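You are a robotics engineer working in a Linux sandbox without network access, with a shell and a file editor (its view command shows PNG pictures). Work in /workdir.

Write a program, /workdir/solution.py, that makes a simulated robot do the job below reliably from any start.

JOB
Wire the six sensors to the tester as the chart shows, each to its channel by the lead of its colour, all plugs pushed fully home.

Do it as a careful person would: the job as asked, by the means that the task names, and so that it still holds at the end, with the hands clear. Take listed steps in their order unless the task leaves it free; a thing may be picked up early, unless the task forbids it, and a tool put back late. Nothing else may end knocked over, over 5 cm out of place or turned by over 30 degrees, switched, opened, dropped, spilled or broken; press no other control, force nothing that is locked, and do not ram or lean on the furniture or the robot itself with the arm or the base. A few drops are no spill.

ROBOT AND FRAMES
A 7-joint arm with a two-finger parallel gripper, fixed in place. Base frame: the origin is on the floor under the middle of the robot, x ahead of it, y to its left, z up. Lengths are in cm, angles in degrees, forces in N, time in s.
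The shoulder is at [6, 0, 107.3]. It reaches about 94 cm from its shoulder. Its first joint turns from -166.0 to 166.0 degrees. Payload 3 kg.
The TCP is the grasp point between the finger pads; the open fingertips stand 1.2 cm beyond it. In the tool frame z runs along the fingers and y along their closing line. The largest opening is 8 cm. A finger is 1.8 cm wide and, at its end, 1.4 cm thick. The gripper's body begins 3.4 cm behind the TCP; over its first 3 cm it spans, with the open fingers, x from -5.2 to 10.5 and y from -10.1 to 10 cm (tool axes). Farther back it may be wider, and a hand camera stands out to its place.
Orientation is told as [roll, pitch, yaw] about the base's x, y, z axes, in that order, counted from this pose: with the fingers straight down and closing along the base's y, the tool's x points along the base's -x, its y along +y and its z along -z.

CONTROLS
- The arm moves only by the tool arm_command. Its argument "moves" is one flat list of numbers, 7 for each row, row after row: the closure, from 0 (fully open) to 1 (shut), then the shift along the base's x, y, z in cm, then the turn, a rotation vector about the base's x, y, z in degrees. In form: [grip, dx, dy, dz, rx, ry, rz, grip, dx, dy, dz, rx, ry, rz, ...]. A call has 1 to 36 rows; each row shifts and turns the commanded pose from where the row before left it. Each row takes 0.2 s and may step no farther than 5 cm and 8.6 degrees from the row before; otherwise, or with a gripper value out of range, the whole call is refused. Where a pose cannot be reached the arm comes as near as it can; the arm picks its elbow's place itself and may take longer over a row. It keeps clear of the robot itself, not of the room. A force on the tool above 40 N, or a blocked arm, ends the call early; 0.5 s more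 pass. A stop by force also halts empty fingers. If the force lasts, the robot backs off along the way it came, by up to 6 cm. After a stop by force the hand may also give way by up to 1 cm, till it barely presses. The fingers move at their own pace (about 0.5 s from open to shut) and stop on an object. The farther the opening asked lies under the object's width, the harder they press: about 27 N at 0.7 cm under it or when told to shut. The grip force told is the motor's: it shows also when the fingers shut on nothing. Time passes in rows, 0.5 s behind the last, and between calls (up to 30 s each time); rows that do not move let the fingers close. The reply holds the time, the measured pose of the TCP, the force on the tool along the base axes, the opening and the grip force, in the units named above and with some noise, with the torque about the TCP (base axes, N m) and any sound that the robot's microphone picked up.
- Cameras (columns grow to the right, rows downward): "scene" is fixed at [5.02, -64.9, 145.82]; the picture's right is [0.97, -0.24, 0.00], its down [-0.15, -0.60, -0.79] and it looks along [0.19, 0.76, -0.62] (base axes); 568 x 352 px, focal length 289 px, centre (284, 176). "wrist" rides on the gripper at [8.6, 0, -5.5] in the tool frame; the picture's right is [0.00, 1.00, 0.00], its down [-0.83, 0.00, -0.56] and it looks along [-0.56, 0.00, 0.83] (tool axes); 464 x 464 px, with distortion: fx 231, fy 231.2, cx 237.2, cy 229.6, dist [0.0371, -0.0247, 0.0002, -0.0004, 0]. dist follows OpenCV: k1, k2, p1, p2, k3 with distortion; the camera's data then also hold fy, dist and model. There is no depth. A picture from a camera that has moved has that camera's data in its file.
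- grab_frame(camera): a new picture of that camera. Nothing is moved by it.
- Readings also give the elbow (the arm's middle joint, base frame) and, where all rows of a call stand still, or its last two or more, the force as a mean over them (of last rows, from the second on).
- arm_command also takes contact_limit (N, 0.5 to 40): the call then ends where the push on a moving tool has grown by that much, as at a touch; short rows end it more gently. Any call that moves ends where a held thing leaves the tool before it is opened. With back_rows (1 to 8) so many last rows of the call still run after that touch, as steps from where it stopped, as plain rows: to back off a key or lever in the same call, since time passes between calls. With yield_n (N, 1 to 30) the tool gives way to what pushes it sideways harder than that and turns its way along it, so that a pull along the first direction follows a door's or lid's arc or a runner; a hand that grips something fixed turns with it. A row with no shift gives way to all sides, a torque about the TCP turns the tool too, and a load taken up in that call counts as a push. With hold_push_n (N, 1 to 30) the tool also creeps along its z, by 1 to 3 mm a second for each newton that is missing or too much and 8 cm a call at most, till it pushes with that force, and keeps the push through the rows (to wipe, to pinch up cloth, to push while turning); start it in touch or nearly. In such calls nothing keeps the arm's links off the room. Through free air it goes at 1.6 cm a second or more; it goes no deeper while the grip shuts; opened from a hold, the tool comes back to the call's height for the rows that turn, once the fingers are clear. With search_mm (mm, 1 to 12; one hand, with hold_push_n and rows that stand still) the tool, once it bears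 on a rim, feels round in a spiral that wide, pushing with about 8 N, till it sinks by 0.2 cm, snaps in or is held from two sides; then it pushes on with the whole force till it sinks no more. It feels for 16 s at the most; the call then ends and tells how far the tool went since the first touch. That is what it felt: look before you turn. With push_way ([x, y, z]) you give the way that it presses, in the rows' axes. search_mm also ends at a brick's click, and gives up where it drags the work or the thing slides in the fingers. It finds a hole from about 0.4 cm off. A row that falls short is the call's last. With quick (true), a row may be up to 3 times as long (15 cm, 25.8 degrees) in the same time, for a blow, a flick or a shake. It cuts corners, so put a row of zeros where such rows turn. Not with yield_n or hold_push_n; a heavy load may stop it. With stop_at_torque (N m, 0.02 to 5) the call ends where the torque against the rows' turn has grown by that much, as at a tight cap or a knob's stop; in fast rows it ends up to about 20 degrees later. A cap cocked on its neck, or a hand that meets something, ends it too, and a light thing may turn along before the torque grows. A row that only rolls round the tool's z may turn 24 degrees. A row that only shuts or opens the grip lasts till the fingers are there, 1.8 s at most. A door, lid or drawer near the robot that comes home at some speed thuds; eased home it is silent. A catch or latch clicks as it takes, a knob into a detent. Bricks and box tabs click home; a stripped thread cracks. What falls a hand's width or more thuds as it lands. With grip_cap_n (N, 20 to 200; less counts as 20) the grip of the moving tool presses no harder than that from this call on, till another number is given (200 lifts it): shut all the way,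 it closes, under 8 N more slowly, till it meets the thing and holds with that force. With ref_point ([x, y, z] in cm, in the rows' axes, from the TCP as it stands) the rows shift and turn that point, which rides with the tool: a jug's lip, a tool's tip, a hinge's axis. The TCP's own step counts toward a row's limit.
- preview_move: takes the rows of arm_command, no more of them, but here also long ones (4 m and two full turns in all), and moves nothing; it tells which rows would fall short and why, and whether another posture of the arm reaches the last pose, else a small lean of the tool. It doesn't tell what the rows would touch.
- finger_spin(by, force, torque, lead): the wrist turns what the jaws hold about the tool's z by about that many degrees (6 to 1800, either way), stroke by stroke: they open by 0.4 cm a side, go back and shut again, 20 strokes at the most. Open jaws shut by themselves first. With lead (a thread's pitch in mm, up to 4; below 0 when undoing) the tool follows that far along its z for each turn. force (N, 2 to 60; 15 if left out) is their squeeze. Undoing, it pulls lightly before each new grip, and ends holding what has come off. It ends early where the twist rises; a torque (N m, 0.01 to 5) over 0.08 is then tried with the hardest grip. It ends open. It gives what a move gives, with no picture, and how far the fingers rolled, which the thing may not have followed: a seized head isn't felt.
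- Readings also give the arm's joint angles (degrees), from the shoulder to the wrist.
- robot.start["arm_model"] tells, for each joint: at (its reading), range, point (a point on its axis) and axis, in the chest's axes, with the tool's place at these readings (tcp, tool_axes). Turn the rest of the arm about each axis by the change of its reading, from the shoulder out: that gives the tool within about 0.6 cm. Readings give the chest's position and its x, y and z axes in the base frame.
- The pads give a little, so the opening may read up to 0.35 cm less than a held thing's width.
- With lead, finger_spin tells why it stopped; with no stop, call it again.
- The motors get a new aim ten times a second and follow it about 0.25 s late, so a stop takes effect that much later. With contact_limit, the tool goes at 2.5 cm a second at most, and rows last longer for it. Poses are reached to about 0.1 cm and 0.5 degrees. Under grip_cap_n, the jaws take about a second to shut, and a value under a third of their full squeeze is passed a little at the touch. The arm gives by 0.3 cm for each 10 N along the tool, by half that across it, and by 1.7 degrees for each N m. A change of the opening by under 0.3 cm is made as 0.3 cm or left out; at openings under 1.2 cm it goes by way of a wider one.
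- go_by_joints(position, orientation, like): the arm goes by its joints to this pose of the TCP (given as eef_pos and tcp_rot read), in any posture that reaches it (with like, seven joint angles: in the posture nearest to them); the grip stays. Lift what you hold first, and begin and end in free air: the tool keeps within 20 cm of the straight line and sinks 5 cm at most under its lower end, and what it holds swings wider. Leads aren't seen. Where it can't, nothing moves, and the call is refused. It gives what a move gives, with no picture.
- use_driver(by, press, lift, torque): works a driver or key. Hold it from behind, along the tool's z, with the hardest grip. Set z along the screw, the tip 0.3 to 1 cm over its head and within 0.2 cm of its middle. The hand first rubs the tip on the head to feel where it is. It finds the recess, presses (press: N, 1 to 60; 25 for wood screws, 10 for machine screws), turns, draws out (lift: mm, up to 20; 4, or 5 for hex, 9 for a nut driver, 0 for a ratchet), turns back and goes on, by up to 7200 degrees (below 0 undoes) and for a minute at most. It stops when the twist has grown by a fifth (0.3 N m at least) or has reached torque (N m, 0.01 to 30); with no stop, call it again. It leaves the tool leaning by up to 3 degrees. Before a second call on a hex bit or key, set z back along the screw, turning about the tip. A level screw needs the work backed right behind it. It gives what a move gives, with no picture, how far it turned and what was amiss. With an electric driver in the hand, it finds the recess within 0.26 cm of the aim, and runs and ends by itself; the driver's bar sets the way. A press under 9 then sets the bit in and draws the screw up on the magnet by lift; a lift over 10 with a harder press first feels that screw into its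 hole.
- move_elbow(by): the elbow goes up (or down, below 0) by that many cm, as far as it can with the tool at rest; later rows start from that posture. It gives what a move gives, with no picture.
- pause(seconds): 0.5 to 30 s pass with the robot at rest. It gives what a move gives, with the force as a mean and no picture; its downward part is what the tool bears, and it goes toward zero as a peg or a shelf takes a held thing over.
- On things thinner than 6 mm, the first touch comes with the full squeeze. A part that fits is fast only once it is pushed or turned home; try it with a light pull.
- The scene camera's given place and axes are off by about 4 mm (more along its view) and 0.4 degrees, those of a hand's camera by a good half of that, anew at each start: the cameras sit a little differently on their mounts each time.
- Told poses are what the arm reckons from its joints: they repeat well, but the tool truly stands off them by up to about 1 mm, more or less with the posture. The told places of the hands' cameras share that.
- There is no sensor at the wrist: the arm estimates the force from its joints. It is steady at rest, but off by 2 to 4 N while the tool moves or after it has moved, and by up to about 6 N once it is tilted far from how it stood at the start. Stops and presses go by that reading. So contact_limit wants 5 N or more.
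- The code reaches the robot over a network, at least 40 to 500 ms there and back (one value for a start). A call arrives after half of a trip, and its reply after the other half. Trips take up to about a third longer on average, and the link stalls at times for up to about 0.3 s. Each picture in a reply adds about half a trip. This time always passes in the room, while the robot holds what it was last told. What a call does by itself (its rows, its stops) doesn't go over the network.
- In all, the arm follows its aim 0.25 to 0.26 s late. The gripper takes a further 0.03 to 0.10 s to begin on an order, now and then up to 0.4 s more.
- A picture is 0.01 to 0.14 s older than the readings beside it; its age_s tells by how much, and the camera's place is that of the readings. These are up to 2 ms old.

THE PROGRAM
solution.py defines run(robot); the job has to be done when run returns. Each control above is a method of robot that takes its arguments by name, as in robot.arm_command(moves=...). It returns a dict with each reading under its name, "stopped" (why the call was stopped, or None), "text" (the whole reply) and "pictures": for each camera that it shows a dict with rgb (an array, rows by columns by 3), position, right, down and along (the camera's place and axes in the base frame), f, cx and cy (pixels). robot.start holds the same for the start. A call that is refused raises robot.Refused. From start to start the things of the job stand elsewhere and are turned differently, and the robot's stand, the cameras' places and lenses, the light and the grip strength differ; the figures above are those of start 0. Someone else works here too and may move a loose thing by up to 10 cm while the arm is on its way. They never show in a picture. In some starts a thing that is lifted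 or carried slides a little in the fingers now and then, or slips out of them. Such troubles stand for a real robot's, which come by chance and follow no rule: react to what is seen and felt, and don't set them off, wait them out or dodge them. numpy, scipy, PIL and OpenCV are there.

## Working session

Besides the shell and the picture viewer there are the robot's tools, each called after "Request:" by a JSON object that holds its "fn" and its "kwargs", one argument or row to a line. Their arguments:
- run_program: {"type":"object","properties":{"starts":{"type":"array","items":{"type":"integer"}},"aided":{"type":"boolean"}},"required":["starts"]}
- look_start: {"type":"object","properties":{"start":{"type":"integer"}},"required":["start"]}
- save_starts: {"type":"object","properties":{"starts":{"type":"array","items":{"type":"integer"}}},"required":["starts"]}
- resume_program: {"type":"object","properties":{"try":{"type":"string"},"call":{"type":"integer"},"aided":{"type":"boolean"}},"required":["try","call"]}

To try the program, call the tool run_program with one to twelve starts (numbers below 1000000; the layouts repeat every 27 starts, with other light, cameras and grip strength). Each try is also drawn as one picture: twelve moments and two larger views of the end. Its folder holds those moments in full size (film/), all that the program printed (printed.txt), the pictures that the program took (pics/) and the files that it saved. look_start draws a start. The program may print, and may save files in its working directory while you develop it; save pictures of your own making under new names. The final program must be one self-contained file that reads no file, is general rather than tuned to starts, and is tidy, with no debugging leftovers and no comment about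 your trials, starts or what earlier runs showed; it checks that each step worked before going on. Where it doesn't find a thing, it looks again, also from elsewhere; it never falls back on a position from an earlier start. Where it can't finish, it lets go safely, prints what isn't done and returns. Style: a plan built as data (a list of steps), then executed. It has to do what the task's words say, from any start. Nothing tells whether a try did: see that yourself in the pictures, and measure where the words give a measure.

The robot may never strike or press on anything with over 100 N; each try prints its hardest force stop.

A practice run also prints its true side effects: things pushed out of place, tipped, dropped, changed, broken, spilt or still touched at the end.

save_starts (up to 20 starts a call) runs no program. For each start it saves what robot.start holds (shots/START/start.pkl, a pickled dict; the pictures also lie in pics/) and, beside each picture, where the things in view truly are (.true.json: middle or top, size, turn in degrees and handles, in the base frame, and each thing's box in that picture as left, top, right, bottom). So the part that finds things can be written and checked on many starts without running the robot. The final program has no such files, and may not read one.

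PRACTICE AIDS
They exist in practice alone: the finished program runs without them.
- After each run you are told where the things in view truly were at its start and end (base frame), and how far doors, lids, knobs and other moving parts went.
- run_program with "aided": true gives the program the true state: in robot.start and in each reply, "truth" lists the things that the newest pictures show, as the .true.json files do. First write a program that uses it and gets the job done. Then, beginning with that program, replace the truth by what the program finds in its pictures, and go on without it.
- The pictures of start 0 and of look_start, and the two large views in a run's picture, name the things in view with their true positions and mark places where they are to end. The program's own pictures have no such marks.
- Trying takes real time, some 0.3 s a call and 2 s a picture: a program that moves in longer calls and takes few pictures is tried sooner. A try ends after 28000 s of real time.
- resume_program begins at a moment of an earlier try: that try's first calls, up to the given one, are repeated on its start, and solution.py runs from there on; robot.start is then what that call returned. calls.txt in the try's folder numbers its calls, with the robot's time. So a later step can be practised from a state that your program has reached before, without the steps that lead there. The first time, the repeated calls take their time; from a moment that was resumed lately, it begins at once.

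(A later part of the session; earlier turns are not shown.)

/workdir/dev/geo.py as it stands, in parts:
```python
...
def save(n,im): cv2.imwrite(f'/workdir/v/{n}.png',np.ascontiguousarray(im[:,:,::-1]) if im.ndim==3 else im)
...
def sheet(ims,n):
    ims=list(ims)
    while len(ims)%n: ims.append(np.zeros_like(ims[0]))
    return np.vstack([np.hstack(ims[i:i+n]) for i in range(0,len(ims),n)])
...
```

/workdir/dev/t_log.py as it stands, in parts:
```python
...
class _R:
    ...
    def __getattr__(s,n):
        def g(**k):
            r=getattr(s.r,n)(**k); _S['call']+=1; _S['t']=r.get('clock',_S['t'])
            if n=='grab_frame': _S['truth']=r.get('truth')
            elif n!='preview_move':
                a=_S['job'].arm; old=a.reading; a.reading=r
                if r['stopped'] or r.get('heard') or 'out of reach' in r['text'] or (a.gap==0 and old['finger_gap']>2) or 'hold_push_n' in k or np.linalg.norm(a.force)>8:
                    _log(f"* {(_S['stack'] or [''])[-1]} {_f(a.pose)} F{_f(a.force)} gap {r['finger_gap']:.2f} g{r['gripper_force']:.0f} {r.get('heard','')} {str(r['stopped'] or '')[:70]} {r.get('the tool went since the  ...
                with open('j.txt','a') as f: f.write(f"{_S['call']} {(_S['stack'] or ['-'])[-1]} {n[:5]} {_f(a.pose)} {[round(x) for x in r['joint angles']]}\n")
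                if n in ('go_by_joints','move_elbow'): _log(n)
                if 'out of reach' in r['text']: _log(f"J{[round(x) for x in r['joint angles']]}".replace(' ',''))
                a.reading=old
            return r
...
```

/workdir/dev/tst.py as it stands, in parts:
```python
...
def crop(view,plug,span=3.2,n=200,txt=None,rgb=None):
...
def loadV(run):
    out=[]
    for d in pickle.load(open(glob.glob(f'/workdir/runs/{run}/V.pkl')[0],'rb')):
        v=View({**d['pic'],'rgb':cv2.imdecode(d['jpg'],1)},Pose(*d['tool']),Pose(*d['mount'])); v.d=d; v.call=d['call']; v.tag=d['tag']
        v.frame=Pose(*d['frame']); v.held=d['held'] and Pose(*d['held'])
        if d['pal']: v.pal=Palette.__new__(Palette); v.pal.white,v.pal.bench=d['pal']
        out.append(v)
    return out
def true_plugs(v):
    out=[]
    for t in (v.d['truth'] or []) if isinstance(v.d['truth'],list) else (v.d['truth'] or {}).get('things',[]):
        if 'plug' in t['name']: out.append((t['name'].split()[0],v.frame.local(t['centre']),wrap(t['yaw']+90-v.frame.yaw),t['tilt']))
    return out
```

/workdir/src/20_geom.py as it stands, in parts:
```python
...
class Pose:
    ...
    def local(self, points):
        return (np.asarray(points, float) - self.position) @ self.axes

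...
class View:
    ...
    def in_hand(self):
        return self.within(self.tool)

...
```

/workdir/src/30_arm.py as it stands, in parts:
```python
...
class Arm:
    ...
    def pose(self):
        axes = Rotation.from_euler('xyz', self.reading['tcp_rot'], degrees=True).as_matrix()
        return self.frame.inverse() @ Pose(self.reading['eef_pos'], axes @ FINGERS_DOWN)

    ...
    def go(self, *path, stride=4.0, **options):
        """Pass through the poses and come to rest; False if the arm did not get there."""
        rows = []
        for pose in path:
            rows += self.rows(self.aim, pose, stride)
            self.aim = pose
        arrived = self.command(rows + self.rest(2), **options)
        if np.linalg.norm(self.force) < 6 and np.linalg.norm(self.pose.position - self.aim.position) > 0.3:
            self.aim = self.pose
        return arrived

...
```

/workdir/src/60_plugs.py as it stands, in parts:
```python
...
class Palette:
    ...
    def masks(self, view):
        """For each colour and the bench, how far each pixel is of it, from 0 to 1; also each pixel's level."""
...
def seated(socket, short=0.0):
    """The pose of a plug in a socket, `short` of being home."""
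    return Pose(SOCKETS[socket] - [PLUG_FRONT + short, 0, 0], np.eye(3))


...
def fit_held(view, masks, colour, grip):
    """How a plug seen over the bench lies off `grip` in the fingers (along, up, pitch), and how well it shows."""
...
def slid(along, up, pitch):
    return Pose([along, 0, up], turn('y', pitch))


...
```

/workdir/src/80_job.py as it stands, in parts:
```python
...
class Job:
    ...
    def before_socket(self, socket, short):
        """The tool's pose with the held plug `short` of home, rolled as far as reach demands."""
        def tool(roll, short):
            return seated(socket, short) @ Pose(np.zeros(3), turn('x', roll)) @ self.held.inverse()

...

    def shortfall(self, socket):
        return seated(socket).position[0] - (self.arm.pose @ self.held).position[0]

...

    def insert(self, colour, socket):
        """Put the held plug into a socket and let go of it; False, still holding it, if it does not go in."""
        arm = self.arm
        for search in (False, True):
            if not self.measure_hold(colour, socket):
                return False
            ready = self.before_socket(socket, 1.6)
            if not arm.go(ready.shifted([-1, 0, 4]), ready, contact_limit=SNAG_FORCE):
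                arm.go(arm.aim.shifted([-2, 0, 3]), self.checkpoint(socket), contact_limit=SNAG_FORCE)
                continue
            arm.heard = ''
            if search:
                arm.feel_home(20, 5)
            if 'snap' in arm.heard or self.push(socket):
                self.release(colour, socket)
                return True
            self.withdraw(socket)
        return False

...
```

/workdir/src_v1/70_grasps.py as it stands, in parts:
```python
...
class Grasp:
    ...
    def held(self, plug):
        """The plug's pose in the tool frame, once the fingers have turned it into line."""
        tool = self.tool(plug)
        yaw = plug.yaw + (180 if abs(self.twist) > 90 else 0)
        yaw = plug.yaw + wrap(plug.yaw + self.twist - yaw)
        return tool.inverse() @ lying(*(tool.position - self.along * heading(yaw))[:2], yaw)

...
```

```bash
cd /workdir && cat dev/held.py; cat dev/tst.py | head -60
```

```text
from tst import *
import sys
ims=[];E=[]; only=sys.argv[1]=='bad'
for run in [os.path.basename(p) for a in sys.argv[2:] for p in sorted(glob.glob('/workdir/runs/'+a))]:
  for v in loadV(run):
    if v.held is None or not v.tag.endswith('insert') or v.picture['gap']<1: continue
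    c=v.d['colour']; n,q=fit_held(v,v.pal.masks(v),c,v.held); g=v.held@slid(*n)
    P=v.tool@g; N=v.tool@v.held
    T=[t for t in true_plugs(v) if t[0]==c and np.linalg.norm(t[1]-P.position)<2]
    s=f'{n[0]:.2f} {n[1]:.2f} {n[2]:.0f} q{q:.2f}'; tr=''; bad=False
    if T:
        e=N.local(T[0][1]); pit=(90-T[0][3] if abs(T[0][2])>90 else T[0][3]-90); mine=-np.degrees(np.arcsin(P.axes[2,0])); nom=-np.degrees(np.arcsin(N.axes[2,0]))
        pit=abs(pit)*np.sign(nom)
        E.append([*(P.local(T[0][1])),pit-mine,*e,pit-nom]); tr=f'{e[0]:.2f} {e[2]:.2f} {pit-nom:.0f}'; bad=abs(pit-mine)>3 or abs(E[-1][2]-0.12)>0.17 or abs(E[-1][0])>0.4
    if only and not bad: continue
    im=crop(v.in_hand(),g,span=1.9,n=190,txt=s); cv2.putText(im,f'{run[9:]}/{v.call} {tr}',(2,184),0,0.4,(255,255,0),1,cv2.LINE_AA); ims.append(im)
if ims: save('a',sheet(ims[:50],10))
E=np.array(E); print(len(ims),len(E)); print(np.percentile(E,[2,16,50,84,98],axis=0))
import glob, os
exec(''.join(open(f).read() for f in sorted(glob.glob('/workdir/src/[1-8]*.py'))))
import geo, pickle, json, time
from geo import save, up, sheet
np.set_printoptions(suppress=True,linewidth=200,precision=2)
def loadD(d):
    D=pickle.load(open(glob.glob(f'/workdir/runs/{d}/D.pkl')[0],'rb'))
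    D['m0']=Pose(*D['mount'])
    D['V']=[(t,View(p,Pose(a,b),D['m0'])) for t,p,a,b in D['views']]
    D['rig0']=level_pose([*D['rig'][0],D['rig'][1]])
    return D
ST=[0,1,3,6,9,10,13,16,20,22,24,26]
def cal(s):
    D=loadD(f'007_start{s}'); o=pickle.load(open('/workdir/dev/ba2.pkl','rb'))[s,'V']
    m=Pose(*o[:2]); rig=level_pose([*o[2],o[3]])
    for t,v in D['V']: v.picture['gap']={'g3':3,'g0':0}.get(t,8)
    return [(t,v.mounted(m).within(rig)) for t,v in D['V']],rig
def truth(s,rig):
    n={}
    for f in glob.glob(f'/workdir/shots/{s%27}/pics/*.true.json'):
        for t in json.load(open(f))['things']:
            if 'plug' in t['name']: n[(t['name'],*t['centre'])]=t
    return [(t['name'].split()[0],rig.local(t['centre']),wrap(t['yaw']+90-rig.yaw),t['tilt']) for t in n.values()]
def draw(im,view,plug,k,c=(255,255,255)):
    for part in (BODY,BOOT):
        h=cv2.convexHull(np.float32((view.project(plug(part))+0.5)*k-0.5))
        cv2.polylines(im,[np.round(h*16).astype(np.int32)],True,c,1,cv2.LINE_AA,4)
def crop(view,plug,span=3.2,n=200,txt=None,rgb=None):
    c=view.project(plug.position); r=span*view.picture['f']/view.camera.local(plug.position)[2]; k=n/(2*r)
    M=np.float32([[k,0,n/2-k*c[0]],[0,k,n/2-k*c[1]]]); im=cv2.warpAffine(np.ascontiguousarray(view.rgb if rgb is None else rgb),M,(n,n),flags=cv2.INTER_CUBIC)
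    for part in (BODY,BOOT):
        h=cv2.convexHull(np.float32((view.project(plug(part))-c)*k+n/2))
        cv2.polylines(im,[np.round(h*16).astype(np.int32)],True,(0,255,255),1,cv2.LINE_AA,4)
    im=np.ascontiguousarray(im[::-1,::-1])
    if txt: cv2.putText(im,str(txt),(2,12),0,0.42,(255,255,255),1,cv2.LINE_AA)
    return im
def loadV(run):
    out=[]
    for d in pickle.load(open(glob.glob(f'/workdir/runs/{run}/V.pkl')[0],'rb')):
        v=View({**d['pic'],'rgb':cv2.imdecode(d['jpg'],1)},Pose(*d['tool']),Pose(*d['mount'])); v.d=d; v.call=d['call']; v.tag=d['tag']
        v.frame=Pose(*d['frame']); v.held=d['held'] and Pose(*d['held'])
        if d['pal']: v.pal=Palette.__new__(Palette); v.pal.white,v.pal.bench=d['pal']
        out.append(v)
    return out
def true_plugs(v):
    out=[]
    for t in (v.d['truth'] or []) if isinstance(v.d['truth'],list) else (v.d['truth'] or {}).get('things',[]):
        if 'plug' in t['name']: out.append((t['name'].split()[0],v.frame.local(t['centre']),wrap(t['yaw']+90-v.frame.yaw),t['tilt']))
    return out
```

```bash
cd /workdir && cat > dev/h2.py <<'E'
from tst import *
import sys
ims=[]
for run in [os.path.basename(p) for a in sys.argv[1:] for p in sorted(glob.glob('/workdir/runs/'+a))]:
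  for v in loadV(run):
    if v.held is None or not v.tag.endswith('insert') or v.picture['gap']<1: continue
    c=v.d['colour']
    try: n,q=fit_held(v,v.pal.masks(v),c,v.held)
    except Exception as e: print(run,v.call,'ERR'); continue
    g=v.held@slid(*n)
    P=v.tool@g; N=v.tool@v.held
    T=[t for t in true_plugs(v) if t[0]==c and np.linalg.norm(t[1]-P.position)<2]
    if not T: print(run,v.call,c,n,q,'no truth'); continue
    e=N.local(T[0][1]); pit=(90-T[0][3] if abs(T[0][2])>90 else T[0][3]-90); mine=-np.degrees(np.arcsin(P.axes[2,0])); nom=-np.degrees(np.arcsin(N.axes[2,0]))
    pit=abs(pit)*np.sign(nom)
    if abs(n[1]+0.05)>0.15 or abs(e[2]-0.07)>0.15 or abs(n[2])>4 or abs(n[0])>0.3:
        print(run,v.call,c,'fit',n,'q%.2f'%q,'true',e,'pit %.1f'%(pit-nom), 'yaw %.1f'%(T[0][2]))
        im=crop(v.in_hand(),g,span=2.4,n=250,txt=f'{run[9:]}/{v.call}'); ims.append(im)
if ims: save('a',sheet(ims[:18],6))
E
rm -f v/a.png; python3 dev/h2.py '011*' '010*'
```

```text
010_start1 38 red fit [ 0.12 -0.19  0.56] q0.86 true [ 0.06 -0.04 -0.1 ] pit 0.1 yaw -0.0
010_start1 100 white fit [-0.91 -0.02  0.83] q0.83 true [-0.83 -0.08  0.02] pit 0.5 yaw -0.0
010_start1 165 orange fit [-0.89 -0.    1.21] q0.89 true [-0.76 -0.05 -0.02] pit 0.6 yaw -1.0
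010_start1 229 purple fit [-0.49 -0.1   0.9 ] q0.90 true [-0.6  -0.1  -0.01] pit 0.4 yaw -0.0
010_start1 258 purple fit [ 0.08 -0.14  1.28] q0.90 true [-0.06 -0.01 -0.08] pit 0.5 yaw -1.0
010_start1 296 yellow fit [-0.8  -0.02  1.46] q0.90 true [-0.84 -0.05  0.07] pit 0.7 yaw -0.0
010_start1 363 blue fit [-0.33 -0.32  0.81] q0.87 true [-0.59 -0.05 -0.25] pit 0.4 yaw 1.0
010_start13 46 orange [-0.2  -0.04  0.83] 0.873067670892219 no truth
010_start13 75 orange [ 0.05 -0.13 -0.89] 0.8793322165640599 no truth
010_start13 106 white fit [-0.47  0.08 -9.53] q0.58 true [-0.58 -0.02 -0.01] pit -1.2 yaw 0.1
010_start13 134 white fit [-0.03  0.1   0.18] q0.82 true [ 0.06 -0.01  0.14] pit 0.5 yaw 179.1
010_start13 168 purple fit [-0.39 -0.16  0.82] q0.90 true [-0.6   0.05 -0.01] pit 0.6 yaw 0.1
010_start13 197 purple fit [-0.27  0.19 -8.4 ] q0.73 true [-0.25  0.03  0.19] pit -2.6 yaw 0.1
010_start13 229 blue fit [ -0.57  -0.71 -17.3 ] q0.94 true [-0.76  0.01 -0.46] pit -18.2 yaw 0.1
010_start13 248 blue fit [ -0.01   0.21 -13.03] q0.60 true [ 0.04 -0.03  0.03] pit -3.6 yaw 0.1
010_start13 306 yellow fit [ -0.38   0.02 -13.18] q0.77 true [-0.72  0.01 -0.02] pit -6.0 yaw 0.1
010_start3 48 purple fit [ 0.13 -0.03 -4.58] q0.91 true [0.05 0.06 0.18] pit -4.8 yaw -0.0
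010_start3 65 purple fit [ 0.09 -0.02 -5.07] q0.90 true [ 0.04 -0.03  0.15] pit -5.3 yaw -0.0
010_start3 99 purple fit [-0.17  0.16  7.44] q0.89 true [-0.08 -0.01  0.3 ] pit 7.0 yaw -0.0
010_start3 114 purple fit [-0.18  0.17  7.26] q0.88 true [-0.15  0.01  0.29] pit 7.3 yaw -0.0
010_start3 165 yellow fit [-0.86 -0.16 -1.39] q0.93 true [-0.77  0.09 -0.05] pit -2.5 yaw -0.0
010_start3 225 orange fit [-0.74 -0.23 -5.88] q0.95 true [-0.7  -0.01 -0.  ] pit -6.9 yaw -0.0
010_start3 334 red fit [-0.41 -0.18  0.81] q0.88 true [-0.52  0.06 -0.03] pit 0.9 yaw 23.0
010_start3 388 white fit [-0.87 -0.16 -4.84] q0.83 true [-0.76  0.07  0.01] pit -6.0 yaw -0.0
010_start3 481 blue fit [-0.76 -0.2  -2.51] q0.91 true [-0.78  0.04 -0.06] pit -4.0 yaw -0.0
```

```bash
cd /workdir && sed -i "s/v.tag.endswith('insert')/'insert' in v.tag/; s/not 'insert' in v.tag/'insert' not in v.tag/" dev/h2.py dev/held.py && rm -f v/a.png; python3 dev/h2.py '011*'
```

```text
011_start0 38 white fit [ 0.03 -0.14 -0.42] q0.82 true [ 0.21 -0.05 -0.12] pit 0.1 yaw -0.1
011_start0 92 yellow fit [-0.09 -0.14  1.36] q0.88 true [ 0.08  0.03 -0.15] pit 0.6 yaw 0.9
011_start0 114 red fit [ 0.15 -0.24  0.82] q0.83 true [-0.   -0.07 -0.13] pit 0.3 yaw -0.1
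011_start0 130 red fit [ 0.33 -0.35  0.81] q0.85 true [ 0.2  -0.02 -0.2 ] pit 0.6 yaw -0.1
011_start0 197 orange fit [ 0.05 -0.21 -0.23] q0.90 true [-0.04 -0.01 -0.16] pit -0.2 yaw -0.1
011_start0 219 purple fit [ 0.15 -0.28  1.04] q0.88 true [ 0.09  0.   -0.17] pit 0.3 yaw 0.9
011_start0 235 purple fit [ 0.29 -0.25  0.68] q0.82 true [ 0.23  0.   -0.21] pit 0.4 yaw 0.9
011_start16 60 purple fit [ 0.02 -0.2   0.79] q0.87 true [-0.07 -0.04 -0.18] pit 0.4 yaw 0.9
011_start16 82 yellow fit [-0.18 -0.2   1.63] q0.91 true [-0.12 -0.04 -0.21] pit 0.5 yaw -0.1
011_start16 248 red fit [ 0.05 -0.12  0.03] q0.88 true [ 0.05 -0.08 -0.16] pit -0.9 yaw -0.1
011_start16 264 red fit [ 0.09 -0.13  0.75] q0.86 true [ 0.04 -0.09 -0.18] pit 0.2 yaw 161.9
011_start16 286 white fit [-0.09 -0.44 -6.11] q0.83 true [-0.14  0.01 -0.42] pit -6.7 yaw -0.1
011_start16 304 white fit [-0.04 -0.19  0.37] q0.84 true [-0.05 -0.04 -0.19] pit 0.6 yaw 179.9
011_start16 328 orange [-0.11 -0.19  1.14] 0.903131173596764 no truth
011_start16 346 orange [ 0.07 -0.27  0.04] 0.9054502483907831 no truth
011_start16 368 blue fit [ 0.12 -0.46 -3.83] q0.88 true [-0.01 -0.08 -0.42] pit -5.0 yaw -0.1
011_start20 66 white fit [-0.09 -0.11  0.4 ] q0.86 true [-0.09 -0.04 -0.15] pit -0.1 yaw 179.0
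011_start20 88 purple fit [ 0.1  -0.15  0.69] q0.91 true [-0.01 -0.11 -0.11] pit 0.4 yaw -0.0
011_start20 126 yellow fit [ 0.06 -0.13  0.29] q0.90 true [ 0.13 -0.1  -0.1 ] pit -0.5 yaw -0.0
011_start20 166 orange [-0.06  0.02  0.39] 0.898834934335077 no truth
011_start20 182 orange [ 0.23 -0.09  0.35] 0.8854860064537696 no truth
011_start20 255 blue fit [ 0.12 -0.07  0.57] q0.87 true [ 0.01 -0.11 -0.08] pit -0.2 yaw -0.0
011_start22 134 orange [-0.05 -0.19  1.14] 0.8956129377742108 no truth
011_start22 150 orange [ 0.18 -0.27 -0.28] 0.8997782220934137 no truth
011_start22 172 blue fit [ 0.21 -0.35  0.74] q0.86 true [ 0.08  0.03 -0.16] pit 0.5 yaw -0.0
011_start22 210 purple fit [-0.08 -0.13  1.16] q0.84 true [ 0.05  0.07 -0.09] pit -0.2 yaw -0.0
011_start22 226 purple fit [ 0.34 -0.24  0.85] q0.89 true [ 0.21 -0.02 -0.08] pit 0.4 yaw 179.0
011_start22 248 yellow fit [-0.04 -0.29  1.07] q0.89 true [ 0.03 -0.02 -0.18] pit 0.4 yaw 1.0
011_start22 266 yellow fit [ 0.26 -0.36  0.37] q0.90 true [ 0.08  0.04 -0.23] pit 0.5 yaw -179.0
011_start26 94 blue fit [ 0.25 -0.2   1.19] q0.88 true [ 0.19 -0.07 -0.  ] pit 0.7 yaw -1.0
011_start26 116 yellow fit [-0.02 -0.3   1.69] q0.90 true [ 0.05  0.05 -0.16] pit 1.0 yaw -0.0
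011_start26 132 yellow fit [ 0.23 -0.39  0.84] q0.91 true [ 0.15 -0.04 -0.22] pit 0.6 yaw 1.0
011_start26 154 red fit [ 0.09 -0.21  0.73] q0.88 true [-0.05 -0.01  0.01] pit -0.6 yaw -0.0
011_start26 170 red fit [ 0.24 -0.4   1.38] q0.86 true [ 0.09  0.07 -0.2 ] pit 0.5 yaw 180.0
011_start26 207 red fit [ 0.23 -0.27  1.19] q0.87 true [ 0.08  0.04 -0.06] pit 0.5 yaw 180.0
011_start26 229 orange [ 0.22 -0.38  0.15] 0.906987925826072 no truth
011_start26 245 orange [-0.06 -0.    1.01] 0.8833086183958379 no truth
011_start6 135 red fit [ 0.13 -0.2   0.82] q0.87 true [ 0.09  0.1  -0.1 ] pit 0.1 yaw 0.1
011_start6 157 orange [ 0.05 -0.23  0.4 ] 0.9032455190202566 no truth
011_start6 173 orange [-0.07 -0.11  1.38] 0.8852752905549678 no truth
011_start6 233 blue fit [-0.03 -0.27  0.83] q0.87 true [ 0.01  0.02 -0.11] pit 0.4 yaw 1.1
011_start6 249 blue fit [-0.02 -0.25  1.02] q0.87 true [-0.14  0.09 -0.12] pit 0.4 yaw 1.1
```

View /workdir/v/a.png

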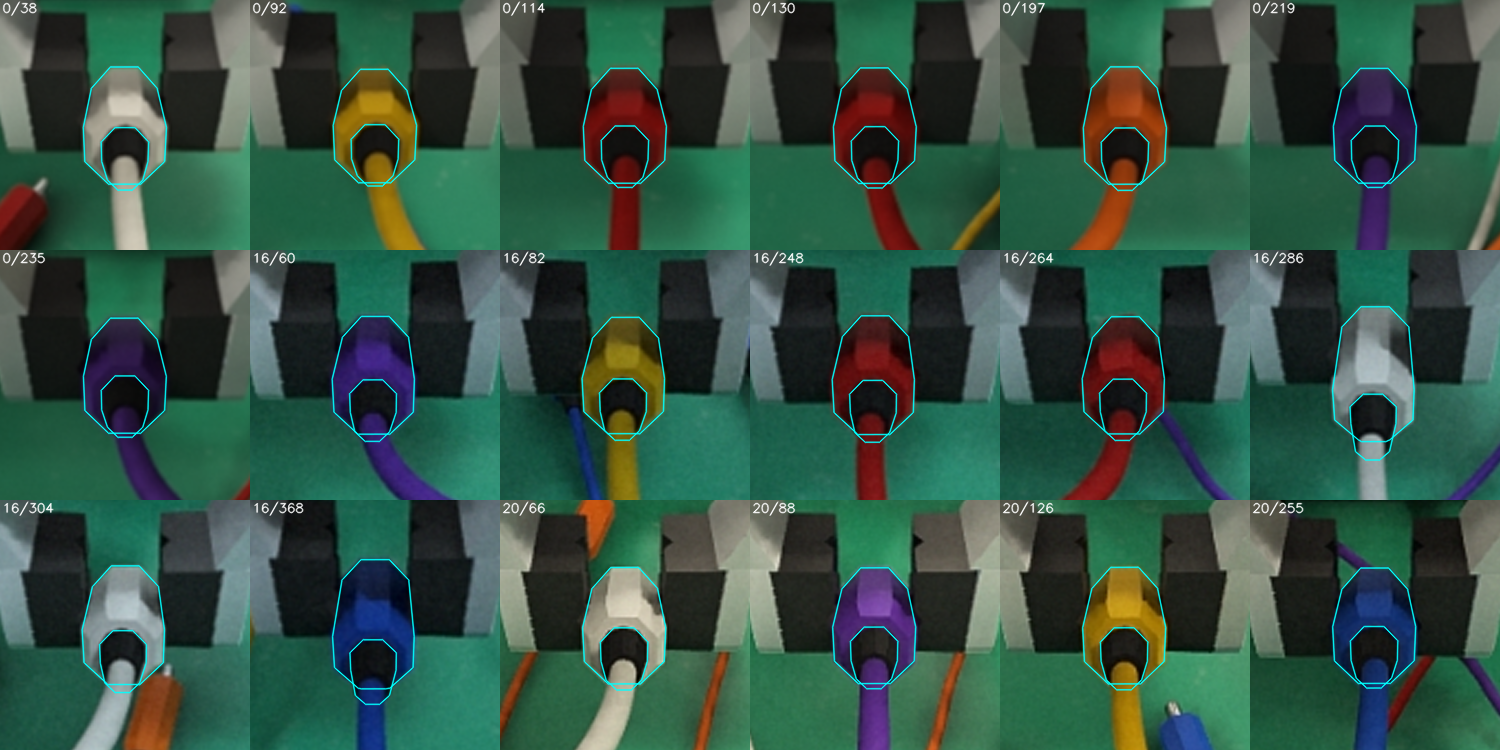

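```bash
cd /workdir && for r in 0 6 16 20 22 26; do echo -n "$r: "; grep -h '\* take' runs/011_start$r/o.txt | sed -E 's/.*T\(([-0-9.]+),([-0-9.]+),([-0-9.]+) y([-0-9]+) l([-0-9]+).*gap ([0-9.]+) g[0-9]+ *(.{0,3}).*/\3@\1,\2,l\5\7/' | sed -E 's/\.[0-9]+,/,/g' | tr '\n' ' '; echo; done; cat src/40_rig.py | sed -n 60,123p
```

```text
0: 1.68@-7,-30,l20 1.62@-22,-35,l20 1.63@-4,14,l20 1.66@-23,37,l20 1.66@-13,-6,l20 1.79@-24,21,l21 1.57@-21,-6,l20 9.80@-22,-32,l20OOR 9.14@-22,-32,l20OOR 8.37@-22,-32,l19OOR 9.36@-22,-32,l20OOR 8.79@-22,-32,l19OOR 8.04@-22,-32,l19OOR 1.42@-22,-28,l5 1.67@-16,-34,l20 1.73@-13,7,l20 1.68@-24,6,l20 12.15@-1,17,l4OOR 12.10@-2,17,l4OOR 11.98@-2,17,l4OOR 15.03@-2,17,l4OOR 14.96@-2,17,l5OOR 14.75@-2,18,l5OOR 17.55@-3,18,l5OOR 17.44@-3,18,l5OOR 15.48@-4,19,l6OOR 18.60@-4,19,l6OOR 18.44@-4,19,l6OOR 18.34@-4,19,l6OOR 20.49@-4,19,l6OOR 20.27@-4,20,l6OOR 20.03@-4,20,l6OOR 19.70@-4,20,l6OOR 21.39@-4,20,l6OOR 21.03@-4,20,l6OOR 20.67@-4,20,l7OOR 20.38@-5,20,l7OOR 21.77@-5,20,l7OOR 21.42@-5,21,l7OOR 21.04@-5,21,l7OOR 20.60@-5,21,l7OOR 22.18@-5,21,l7OOR 22.08@-5,21,l7OOR 21.88@-5,21,l8OOR 21.72@-5,21,l8OOR 23.04@-5,21,l8OOR 22.73@-5,21,l8OOR 22.63@-5,21,l8OOR 22.54@-5,21,l8OOR 23.87@-5,21,l8OOR 23.49@-5,21,l9OOR 23.36@-5,21,l9OOR 23.23@-5,22,l9OOR 24.26@-5,21,l9OOR 23.99@-5,22,l9OOR 23.81@-5,22,l9OOR 23.55@-6,22,l9OOR 24.68@-5,22,l9OOR 24.49@-5,22,l9OOR 24.32@-5,22,l10OOR 24.13@-5,22,l10OOR 25.23@-5,22,l10OOR 11.93@-6,25,l15OOR 11.91@-6,25,l15OOR 11.78@-7,25,l15OOR 14.90@-7,25,l15OOR 14.79@-7,25,l15OOR 11.64@-7,24,l14OOR 14.73@-7,24,l14OOR 14.73@-7,24,l14OOR 10.51@-8,24,l12OOR 13.56@-8,24,l12OOR 13.48@-8,24,l12OOR 11.40@-7,24,l14OOR 14.50@-7,24,l14OOR 14.37@-7,24,l14OOR 10.25@-8,24,l12OOR 13.36@-9,25,l12OOR 13.24@-9,25,l12OOR 13.01@-9,25,l12OOR 16.13@-9,25,l12OOR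 16.00@-9,25,l12OOR 15.81@-9,25,l12OOR 18.92@-9,25,l12OOR 18.86@-9,25,l12OOR 11.40@-5,24,l15OOR 14.47@-5,24,l15OOR 14.47@-5,24,l15OOR 11.77@-5,23,l14OOR 14.81@-5,23,l14OOR 14.76@-5,23,l14OOR 9.17@-6,23,l12OOR 12.24@-6,23,l12OOR 12.18@-6,23,l12OOR 10.04@-7,23,l11OOR 13.10@-7,23,l11OOR 13.10@-7,23,l11OOR 11.23@-7,24,l12OOR 11.96@-6,25,l15OOR 11.96@-6,25,l15OOR 11.71@-6,25,l14OOR 14.77@-7,25,l15OOR 14.72@-6,25,l14OOR 11.62@-7,24,l13OOR 14.62@-7,25,l13OOR 14.62@-7,25,l13OOR 9.27@-8,24,l12OOR 12.37@-8,24,l12OOR 12.33@-8,24,l12OOR 11.28@-8,24,l12OOR 14.38@-8,24,l12OOR 14.26@-8,24,l12OOR 14.07@-8,24,l12OOR 17.01@-8,24,l12OOR 16.95@-8,24,l12OOR 16.78@-8,24,l12OOR 19.89@-8,24,l12OOR 19.64@-8,24,l12OOR 19.46@-8,24,l12OOR 22.41@-8,24,l12OOR 22.35@-8,24,l12OOR 22.16@-8,24,l12OOR 24.31@-8,24,l13OOR 24.23@-8,24,l13OOR 24.12@-8,24,l13OOR 23.83@-8,24,l13OOR 25.34@-8,24,l13OOR 25.24@-8,24,l13OOR 25.10@-8,24,l13OOR 24.91@-7,24,l13OOR 26.29@-7,24,l13OOR 25.98@-7,24,l13OOR 25.85@-7,24,l13OOR 25.59@-7,24,l13OOR 26.89@-7,24,l13OOR 26.54@-7,24,l13OOR 26.54@-7,24,l13OOR 26.29@-7,24,l13OOR 27.41@-7,24,l13OOR 
6: 1.53@-16,12,l20 1.59@-9,17,l20 11.07@-25,15,l19OOR 10.97@-25,15,l19OOR 11.12@-25,15,l19OOR 10.94@-25,15,l18OOR 1.49@-25,19,l5 1.63@-20,19,l20 1.64@-6,-7,l20 1.67@-24,19,l20 1.74@-6,-29,l20 1.63@-24,-9,l20 1.69@-18,-29,l20 1.71@-22,-35,l20 1.75@-12,33,l20 1.78@-22,27,l20 1.55@-15,-6,l20 1.58@-22,-4,l20 1.62@-24,3,l20 
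16: 1.55@-4,14,l20 1.65@-23,-2,l20 1.68@-18,21,l21 1.55@-22,7,l20 11.02@-22,8,l19OOR 1.63@-22,8,l20 11.07@-22,9,l19OOR 10.05@-22,9,l19OOR 1.58@-22,9,l20 11.10@-22,9,l19OOR 1.59@-22,9,l20 9.34@-22,10,l15OOR 8.51@-22,10,l16OOR 1.54@-22,10,l20 9.48@-22,10,l15OOR 9.28@-22,10,l15OOR 9.28@-22,10,l15OOR 11.02@-22,10,l19OOR 10.19@-22,10,l19OOR 1.44@-22,10,l20 1.67@-16,11,l20 1.60@-12,17,l20 1.59@-16,10,l20 1.61@-5,-11,l20 1.60@-7,-4,l20 1.60@-4,-10,l20 1.62@-24,1,l20 1.67@-8,-37,l21 1.68@-23,-34,l20 1.71@-12,-20,l20 1.76@-22,-30,l20 1.86@-7,29,l20 1.47@-24,0,l20 1.70@-24,-7,l20 29.31@-15,-5,l40OOR 
20: 1.58@-16,-38,l20 1.60@-23,-34,l20 1.62@-6,13,l20 1.53@-24,3,l20 1.62@-14,18,l20 1.43@-24,8,l20 1.52@-5,-31,l20 1.57@-21,-32,l20 1.45@-8,-2,l6 1.56@-16,6,l20 1.55@-23,-6,l20 1.55@-15,31,l20 1.57@-22,27,l20 
22: 1.56@-13,-31,l20 1.57@-22,-36,l20 1.65@-14,-3,l20 1.55@-22,20,l5 1.57@-11,17,l20 1.69@-8,-17,l20 1.74@-22,-30,l20 1.77@-9,27,l21 1.54@-22,26,l20 1.60@-5,9,l21 1.67@-25,-19,l21 1.75@-19,20,l21 1.78@-22,34,l20 
26: 1.56@-11,6,l20 1.61@-25,-1,l20 1.67@-17,28,l21 1.71@-23,6,l21 1.80@-7,20,l21 1.82@-22,37,l20 1.65@-4,-7,l20 1.83@-23,24,l21 1.59@-5,18,l15 1.68@-25,18,l20 1.82@-6,-25,l20 1.55@-23,-10,l20 1.59@-18,-28,l20 1.63@-22,-35,l20 
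        pattern = (radius > 1.03) | ((radius < 0.63) & (radius > 0.33))
    else:
        pattern = (radius > 0.4) & (radius < 0.92)
    pattern = cv2.GaussianBlur(pattern.astype(np.float32), (0, 0), 1.4)
    wide = steps(-1.25 - span, 1.25 + span, step)
    points = centre + grid(np.outer(wide, UP), np.outer(wide, rig.axes[:, 1]))
    sight = centre - view.camera.position
    if not view.holds(centre, 14) or sight @ rig.axes[:, 0] < 0.5 * np.linalg.norm(sight):
        return None
    fits = cv2.matchTemplate(view.sample(points, view.grey()), pattern, cv2.TM_CCOEFF_NORMED)
    row, column = np.unravel_index(fits.argmax(), fits.shape)
    if fits[row, column] < 0.8 or not 0 < min(row, column) <= max(row, column) < len(fits) - 1:
        return None
    offset = [step * (index + 0.5 * (a - c) / (a - 2 * b + c)) - span
              for index, (a, b, c) in ((row, fits[row - 1:row + 2, column]),
                                       (column, fits[row, column - 1:column + 2]))]
    return view.project(centre + offset[0] * UP + offset[1] * rig.axes[:, 1])


def find_pad_edges(view, lightest):
    """Edges of the open finger pads: where each is in the tool frame, and its pixel and normal."""
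    edges = []
    for side in (1, -1):
        for point, normal, length in PAD_EDGES:
            point, normal = np.array(point) * [1, side, 1], np.array(normal) * [1, side, 1]
            across = steps(-0.45, 0.45, 0.01)
            along = np.outer(steps(-length, length, 0.05) / 2, np.cross(normal, [1, 0, 0]))
            profile = view.sample(point + grid(along, np.outer(across, normal)), lightest).mean(axis=0)
            rise = np.maximum(np.gradient(ndimage.gaussian_filter1d(profile, 2)), 1e-6)
            weight = rise ** 2 * (np.abs(across - across[rise.argmax()]) < 0.065)
            pixel = view.project(point + normal * (across @ weight) / weight.sum())
            way = view.project(point + 0.01 * normal) - view.project(point)
            edges.append((point, pixel, way / np.linalg.norm(way)))
    return edges


def calibrate(views, lightest, rig):
    """The camera's pose on the tool and the rig's pose, from socket rings and finger pads."""
    mount = views[0].mount

    def misses(numbers):
        new_mount = mount @ small_pose(numbers)
        sockets = level_pose(numbers[6:])(SOCKETS)
        seen = [view.mounted(new_mount) for view in views]
        hand = views[0].mounted(new_mount).in_hand()
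        return np.concatenate([seen[index].project(sockets[socket]) - pixel for index, socket, pixel in rings]
                              + [[2 * (hand.project(point) - pixel) @ way for point, pixel, way in edges],
                                 0.3 * numbers[:6]])

    numbers = np.r_[np.zeros(6), rig.position, rig.yaw]
    edges = []
    for span in (1.2, 0.4, 0.3):
        rig, new_mount = level_pose(numbers[6:]), mount @ small_pose(numbers)
        rings = [(index, socket, find_ring(view.mounted(new_mount), rig, socket, span))
                 for index, view in enumerate(views) for socket in range(len(SOCKETS))]
        rings = [ring for ring in rings if ring[2] is not None]
        if len(rings) < 15:
            return None
        if span < 1:
            edges = find_pad_edges(views[0].mounted(new_mount).in_hand(), lightest)
        numbers = optimize.least_squares(misses, numbers, loss='soft_l1', f_scale=0.3).x
    if np.median(np.abs(misses(numbers))) > 0.5:
        return None
    return mount @ small_pose(numbers), level_pose(numbers[6:])
```

```bash
cd /workdir && python3 - <<'E'
import re
p='src/30_arm.py'; s=open(p).read()
s=s.replace("""        if np.linalg.norm(self.force) < 6 and np.linalg.norm(self.pose.position - self.aim.position) > 0.3:
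            self.aim = self.pose
""","""        if np.linalg.norm(self.force) < 8:
            self.aim = self.pose
""")
open(p,'w').write(s)
p='src/80_job.py'; s=open(p).read()
old=s[s.index("    def shortfall(self, socket):"):s.index("    def insert(self")]
new='''    def miss(self, socket):
        """How far the held plug is short of home, and how far it is off the socket's axis."""
        offset = seated(socket).local((self.arm.pose @ self.held).position)
        return -offset[0], np.hypot(*offset[1:])

    def push(self, socket):
        """Push the held plug straight in, harder if it has entered but not snapped; True if it is in."""
        arm = self.arm
        arm.heard = ''
        for force in (24, 32):
            start = self.before_socket(socket, self.miss(socket)[0])
            arm.go(start, self.before_socket(socket, -1.3), stride=0.12, contact_limit=force)
            arm.go(arm.pose)
            short, aside = self.miss(socket)
            if 'snap' in arm.heard or short > 0.45 or aside > 0.3:
                break
        return 'snap' in arm.heard or (short < 0.15 and aside < 0.3)

'''
s=s.replace(old,new)
open(p,'w').write(s)
p='dev/t_log.py'; s=open(p).read()
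s=s.replace("""{[round(x) for x in r['joint angles']]}\\n")""","""{[round(x) for x in r['joint angles']]} d{(a.pose.position-a.aim.position).round(2).tolist()} {np.degrees(Rotation.from_matrix(a.pose.axes@a.aim.axes.T).magnitude()):.1f} F{np.linalg.norm(a.force):.0f}\\n")""")
open(p,'w').write(s)
E
grep -n "j.txt" dev/t_log.py; dev/mk
```

```text
62:                with open('j.txt','a') as f: f.write(f"{_S['call']} {(_S['stack'] or ['-'])[-1]} {n[:5]} {_f(a.pose)} {[round(x) for x in r['joint angles']]} d{(a.pose.position-a.aim.position).round(2).tolist()} {np.degrees(Rotation.from_matrix(a.pose.axes@a.aim.axes.T).magnitude()):.1f} F{np.linalg.norm(a.force):.0f}\n")
```

Request:
{"fn": "run_program", "kwargs": {
  "starts": [0,16,9,10],
  "aided": true
}}

```text
start 0: the program ran to its end; ended at 928 s after 333 calls; force stops 0; side effects: none; picture: runs/012_start0/film.png
truly, at the start (base frame, cm): yellow lead middle [58.3, 37.2, 74.3]; yellow plug middle [70.1, 39.4, 74.7], turned -89.0 degrees; yellow plug middle [70.2, 32.4, 74.7], turned -89.0 degrees; blue lead middle [58.9, 52.8, 74.3]; blue plug middle [68.6, 60.7, 74.7], turned -67.0 degrees; blue plug middle [71.3, 54.2, 74.7], turned -67.0 degrees; red lead middle [52.3, 20.0, 74.3]; red plug middle [64.5, 17.1, 74.7], turned -119.0 degrees; red plug middle [61.0, 11.0, 74.7], turned -119.0 degrees; purple lead middle [50.4, 31.1, 74.3]; purple plug middle [62.9, 32.0, 74.7], turned -102.0 degrees; purple plug middle [61.4, 25.1, 74.7], turned -102.0 degrees; white lead middle [58.1, -20.4, 74.3]; white plug middle [67.4, -12.1, 74.7], turned -65.0 degrees; white plug middle [70.4, -18.4, 74.7], turned -64.0 degrees; orange lead middle [43.0, 5.0, 74.2]
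truly, at the end (base frame, cm): yellow lead middle [62.7, 40.2, 75.6]; yellow plug middle [73.0, 51.1, 78.2], turned -90.0 degrees; yellow plug middle [73.0, 29.0, 78.2], turned -90.0 degrees; blue lead middle [63.0, 32.6, 76.5]; blue plug middle [73.0, 20.2, 78.2], turned -90.0 degrees; blue plug middle [73.0, 44.5, 78.2], turned 90.0 degrees; red lead middle [62.6, 27.3, 75.8]; red plug middle [73.0, 37.9, 78.2], turned -90.0 degrees; red plug middle [73.0, 15.8, 78.2], turned -90.0 degrees; purple lead middle [63.7, 10.7, 76.5]; purple plug middle [72.9, -1.8, 78.2], turned 88.0 degrees; purple plug middle [72.9, 24.5, 78.2], turned -87.0 degrees; white lead middle [61.9, -0.4, 75.5]; white plug middle [73.0, 7.0, 78.2], turned -90.0 degrees; white plug middle [73.0, -8.5, 78.2], turned -90.0 degrees; orange lead middle [63.5, -1.5, 75.9]
open []

start 16: the program ran to its end; ended at 801 s after 280 calls; force stops 0; side effects: none; picture: runs/012_start16/film.png
truly, at the start (base frame, cm): yellow lead middle [9.9, 49.0, 74.3]; yellow plug middle [12.0, 61.3, 74.7], turned -26.0 degrees; yellow plug middle [18.3, 58.2, 74.7], turned -26.0 degrees; blue lead middle [5.6, 65.7, 74.3]; blue plug middle [8.8, 77.7, 74.7], turned -31.0 degrees; blue plug middle [14.8, 74.1, 74.7], turned -31.0 degrees; red lead middle [34.1, 38.9, 74.3]; red plug middle [38.2, 50.7, 74.7], turned -35.0 degrees; red plug middle [43.9, 46.7, 74.7], turned -35.0 degrees; purple lead middle [20.6, 57.9, 74.3]; purple plug middle [22.2, 70.9, 74.7], turned -48.0 degrees; purple plug middle [26.9, 65.7, 74.7], turned -48.0 degrees; white lead middle [48.8, 23.3, 74.3]; white plug middle [57.2, 32.5, 74.7], turned -59.0 degrees; white plug middle [60.8, 26.6, 74.7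], turned -59.0 degrees; orange lead middle [37.8, 26.5, 74.3]
truly, at the end (base frame, cm): yellow lead middle [15.9, 66.1, 75.8]; yellow plug middle [31.1, 65.0, 78.2], turned -45.0 degrees; yellow plug middle [15.4, 80.7, 78.2], turned 135.0 degrees; blue lead middle [21.9, 60.0, 76.1]; blue plug middle [20.1, 76.0, 78.2], turned -45.0 degrees; blue plug middle [37.3, 58.8, 78.2], turned -45.0 degrees; red lead middle [25.1, 56.3, 75.7]; red plug middle [24.8, 71.3, 78.2], turned -45.0 degrees; red plug middle [40.4, 55.7, 78.2], turned -46.0 degrees; purple lead middle [37.9, 45.6, 75.9]; purple plug middle [34.2, 61.9, 78.2], turned -44.0 degrees; purple plug middle [52.9, 43.2, 78.2], turned -46.0 degrees; white lead middle [45.1, 35.5, 76.1]; white plug middle [57.6, 38.5, 78.2], turned 135.0 degrees; white plug middle [46.6, 49.5, 78.2], turned -45.0 degrees; orange lead middle [45.8, 36.6, 76.7]
open []

start 9: the program ran to its end; ended at 904 s after 293 calls; force stops 0; side effects: none; picture: runs/012_start9/film.png
truly, at the start (base frame, cm): yellow lead middle [18.1, 51.0, 74.4]; yellow plug middle [20.6, 63.2, 74.7], turned -25.0 degrees; yellow plug middle [26.7, 60.0, 74.7], turned -33.0 degrees; blue lead middle [0.8, 63.2, 74.3]; blue plug middle [7.4, 73.7, 74.7], turned -48.0 degrees; blue plug middle [12.0, 68.5, 74.7], turned -48.0 degrees; red lead middle [33.6, 42.7, 74.3]; red plug middle [42.7, 51.3, 74.7], turned -63.0 degrees; red plug middle [45.9, 45.0, 74.7], turned -63.0 degrees; purple lead middle [20.6, 42.5, 74.5]; purple plug middle [29.7, 50.7, 74.7], turned -67.0 degrees; purple plug middle [33.1, 44.6, 74.7], turned -64.0 degrees; white lead middle [63.9, 15.8, 74.3]; white plug middle [65.0, 28.2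, 74.7], turned -22.0 degrees; white plug middle [71.5, 25.6, 74.7], turned -22.0 degrees; orange lead middle [46.6, 26.0, 74.3]
truly, at the end (base frame, cm): yellow lead middle [19.7, 61.8, 75.6]; yellow plug middle [19.0, 77.1, 78.2], turned -45.0 degrees; yellow plug middle [34.6, 61.5, 78.2], turned -45.0 degrees; blue lead middle [25.0, 56.9, 76.8]; blue plug middle [40.8, 55.3, 78.2], turned -45.0 degrees; blue plug middle [23.6, 72.5, 78.2], turned 135.0 degrees; red lead middle [28.9, 52.5, 75.7]; red plug middle [28.3, 67.8, 78.2], turned -45.0 degrees; red plug middle [43.9, 52.2, 78.2], turned -45.0 degrees; purple lead middle [41.0, 43.3, 76.5]; purple plug middle [37.7, 58.4, 78.2], turned 34.0 degrees; purple plug middle [56.5, 39.7, 78.2], turned 135.0 degrees; white lead middle [48.4, 32.0, 76.2]; white plug middle [61.1, 35.0, 78.2], turned 135.0 degrees; white plug middle [50.2, 46.0, 78.2], turned -45.0 degrees; orange lead middle [49.7, 33.1, 75.9]
open []

start 10: the program ran to its end; ended at 787 s after 292 calls; force stops 0; side effects: none; picture: runs/012_start10/film.png
truly, at the start (base frame, cm): yellow lead middle [12.3, 59.7, 74.3]; yellow plug middle [19.4, 70.2, 74.7], turned -50.0 degrees; yellow plug middle [23.5, 64.5, 74.7], turned -53.0 degrees; blue lead middle [9.0, 69.8, 74.3]; blue plug middle [11.4, 81.8, 74.7], turned -27.0 degrees; blue plug middle [17.8, 78.9, 74.7], turned -31.0 degrees; red lead middle [41.7, 41.8, 74.3]; red plug middle [50.0, 51.1, 74.7], turned -58.0 degrees; red plug middle [53.7, 45.2, 74.7], turned -58.0 degrees; purple lead middle [29.9, 41.2, 74.3]; purple plug middle [33.1, 53.2, 74.7], turned -31.0 degrees; purple plug middle [39.1, 49.6, 74.7], turned -31.0 degrees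; white lead middle [52.6, 22.6, 74.3]; white plug middle [63.1, 29.2, 74.7], turned -75.0 degrees; white plug middle [65.0, 22.5, 74.7], turned -75.0 degrees; orange lead middle [35.0, 30.6, 74.3]
truly, at the end (base frame, cm): yellow lead middle [23.4, 65.3, 75.7]; yellow plug middle [22.5, 80.7, 78.2], turned -45.0 degrees; yellow plug middle [38.1, 65.1, 78.2], turned -45.0 degrees; blue lead middle [28.5, 60.5, 76.9]; blue plug middle [44.4, 58.8, 78.2], turned -45.0 degrees; blue plug middle [27.2, 76.0, 78.2], turned 135.0 degrees; red lead middle [32.6, 55.9, 75.7]; red plug middle [31.8, 71.3, 78.2], turned -45.0 degrees; red plug middle [47.5, 55.7, 78.2], turned -45.0 degrees; purple lead middle [43.9, 46.3, 76.0]; purple plug middle [60.0, 43.2, 78.2], turned -45.0 degrees; purple plug middle [41.3, 61.9, 78.2], turned 135.0 degrees; white lead middle [51.8, 35.7, 76.4]; white plug middle [64.7, 38.5, 78.2], turned 135.0 degrees; white plug middle [53.7, 49.5, 78.2], turned -45.0 degrees; orange lead middle [53.5, 36.3, 75.8]
open []
```

```bash
cd /workdir; dev/sm 012; cat > dev/js <<'E'
#!/usr/bin/env python3
import sys,glob,re,numpy as np
for d in sorted(glob.glob(f'/workdir/runs/{sys.argv[1]}*')):
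    J=[];D=[]
    for l in open(d+'/j.txt'):
        m=re.search(r'^(\d+) (\S+) .*\[([-\d, ]+)\] d\[(.*)\] ([\d.]+) F(\d+)',l)
        J.append([int(x) for x in m[3].split(',')]); D.append((m[2],[float(x) for x in m[4].split(',')],float(m[5]),int(m[6])))
    J=np.array(J); print(d[14:],'min',J.min(0).tolist(),'max',J.max(0).tolist(),'F>8:',sum(x[3]>=8 for x in D))
E
chmod +x dev/js; dev/js 012
```

```text
012_start0 ['333', '927.8'] open [] ybrypbrowpwo x -1.61..-1.42 
  187 RED; gj; 197 * hoist T(-12.8,-7.2,15.4 y6 l33) F[3.8,-2.8,-3.7] gap 1.31 g28 touch; 197 hoist() -> False; 197 free_place P(-24.0,-8.9 y-15); 198 * lay_down T(-14.7,-7.9,13.2 y1 l30 r1) F[7.1,-1.5,-6.2] gap 1.31 g27 touch; 198 sink(); 205 G(P(-14.7,-7.9 y-2) 0.0 c2.8 y-2 l20); 211 * hoist T(-13.1,-8.0,15.3 y9 l33) F[6.0,2.2,-3.6] gap 1.31 g26 touch; 211 hoist() -> False; 211 free_place P(-24.0,-9.9 y-1); 212 * lay_down T(-21.6,-9.9,7.8 y-0 l21) F[1.6,0.6,0.0] gap 0.00 g20 SLIP; 212 sink(); 221 G(P(-10.1,-1.2 y8) -8.9 c6.2 y-0 l5); 226 * take T(-19.0,-2.1,1.4 y0 l5) F[1.2,1.6,0.2] gap 0.32 g27; 226 free_place P(-12.0,6.7 y4); gj; gj; 
  272 BLUE; 276 G(P(-5.9,42.5 y26) -7.2 c5.9 y25 l5); 281 * take T(-12.7,39.9,1.4 y25 l5) F[0.9,2.6,0.9] gap 0.30 g27; 281 free_place P(-12.0,38.5 y13); 
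012_start9 ['293', '903.1'] open [] ybrypbr-wpw- x -1.50..-1.43 
  29 YELLOW; gj; gj; 57 G(P(-21.0,40.6 y71) -5.6 c5.7 y87 l5); 62 * take T(-22.1,35.1,1.4 y87 l5) F[-0.3,-1.0,1.9] gap 0.26 g31; 62 free_place P(-18.0,26.6 y35); 
  120 ORANGE; 154 push(11) -> False; 154 withdraw(11); 159 * insert T(-2.3,-33.2,5.2 y2 l15) F[-9.1,0.0,1.0] gap 1.29 g31  [0.38, 0.25, 0.21]; 
  165 WHITE; 182 hold[-0.03, -0.17, -6.36, 0.8]; 
012_start10 ['292', '786.4'] open [] ybrypbr-wpw- x -1.67..-1.57 
  69 YELLOW; gj; 102 measure_hold False; 102 insert -> False; 102 free_place P(-10.0,27.1 y0); 
  160 ORANGE; 182 seated(orange,11) -> 0.10; 
012_start16 ['280', '800.6'] open [] ybrypbr-wpw- x -1.70..-1.60 
  227 BLUE; 245 push(5) -> False; 245 withdraw(5); 250 * insert T(-2.0,2.1,5.1 y0 l20 r1) F[-8.6,0.3,0.7] gap 1.30 g35 snap  [0.46, 0.44, 0.01]; 
012_start0 min [-54, -40, -51, 44, -59, -17, -54] max [71, 74, 52, 152, 33, 90, 114] F>8: 1
012_start10 min [-4, -40, -42, 48, -47, -12, -100] max [94, 68, 53, 151, 15, 89, 76] F>8: 0
012_start16 min [11, -40, -52, 55, -64, -14, -59] max [120, 64, 66, 155, 31, 85, 119] F>8: 1
012_start9 min [4, -40, -47, 50, -45, -5, -93] max [104, 64, 54, 151, 24, 85, 110] F>8: 1
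```

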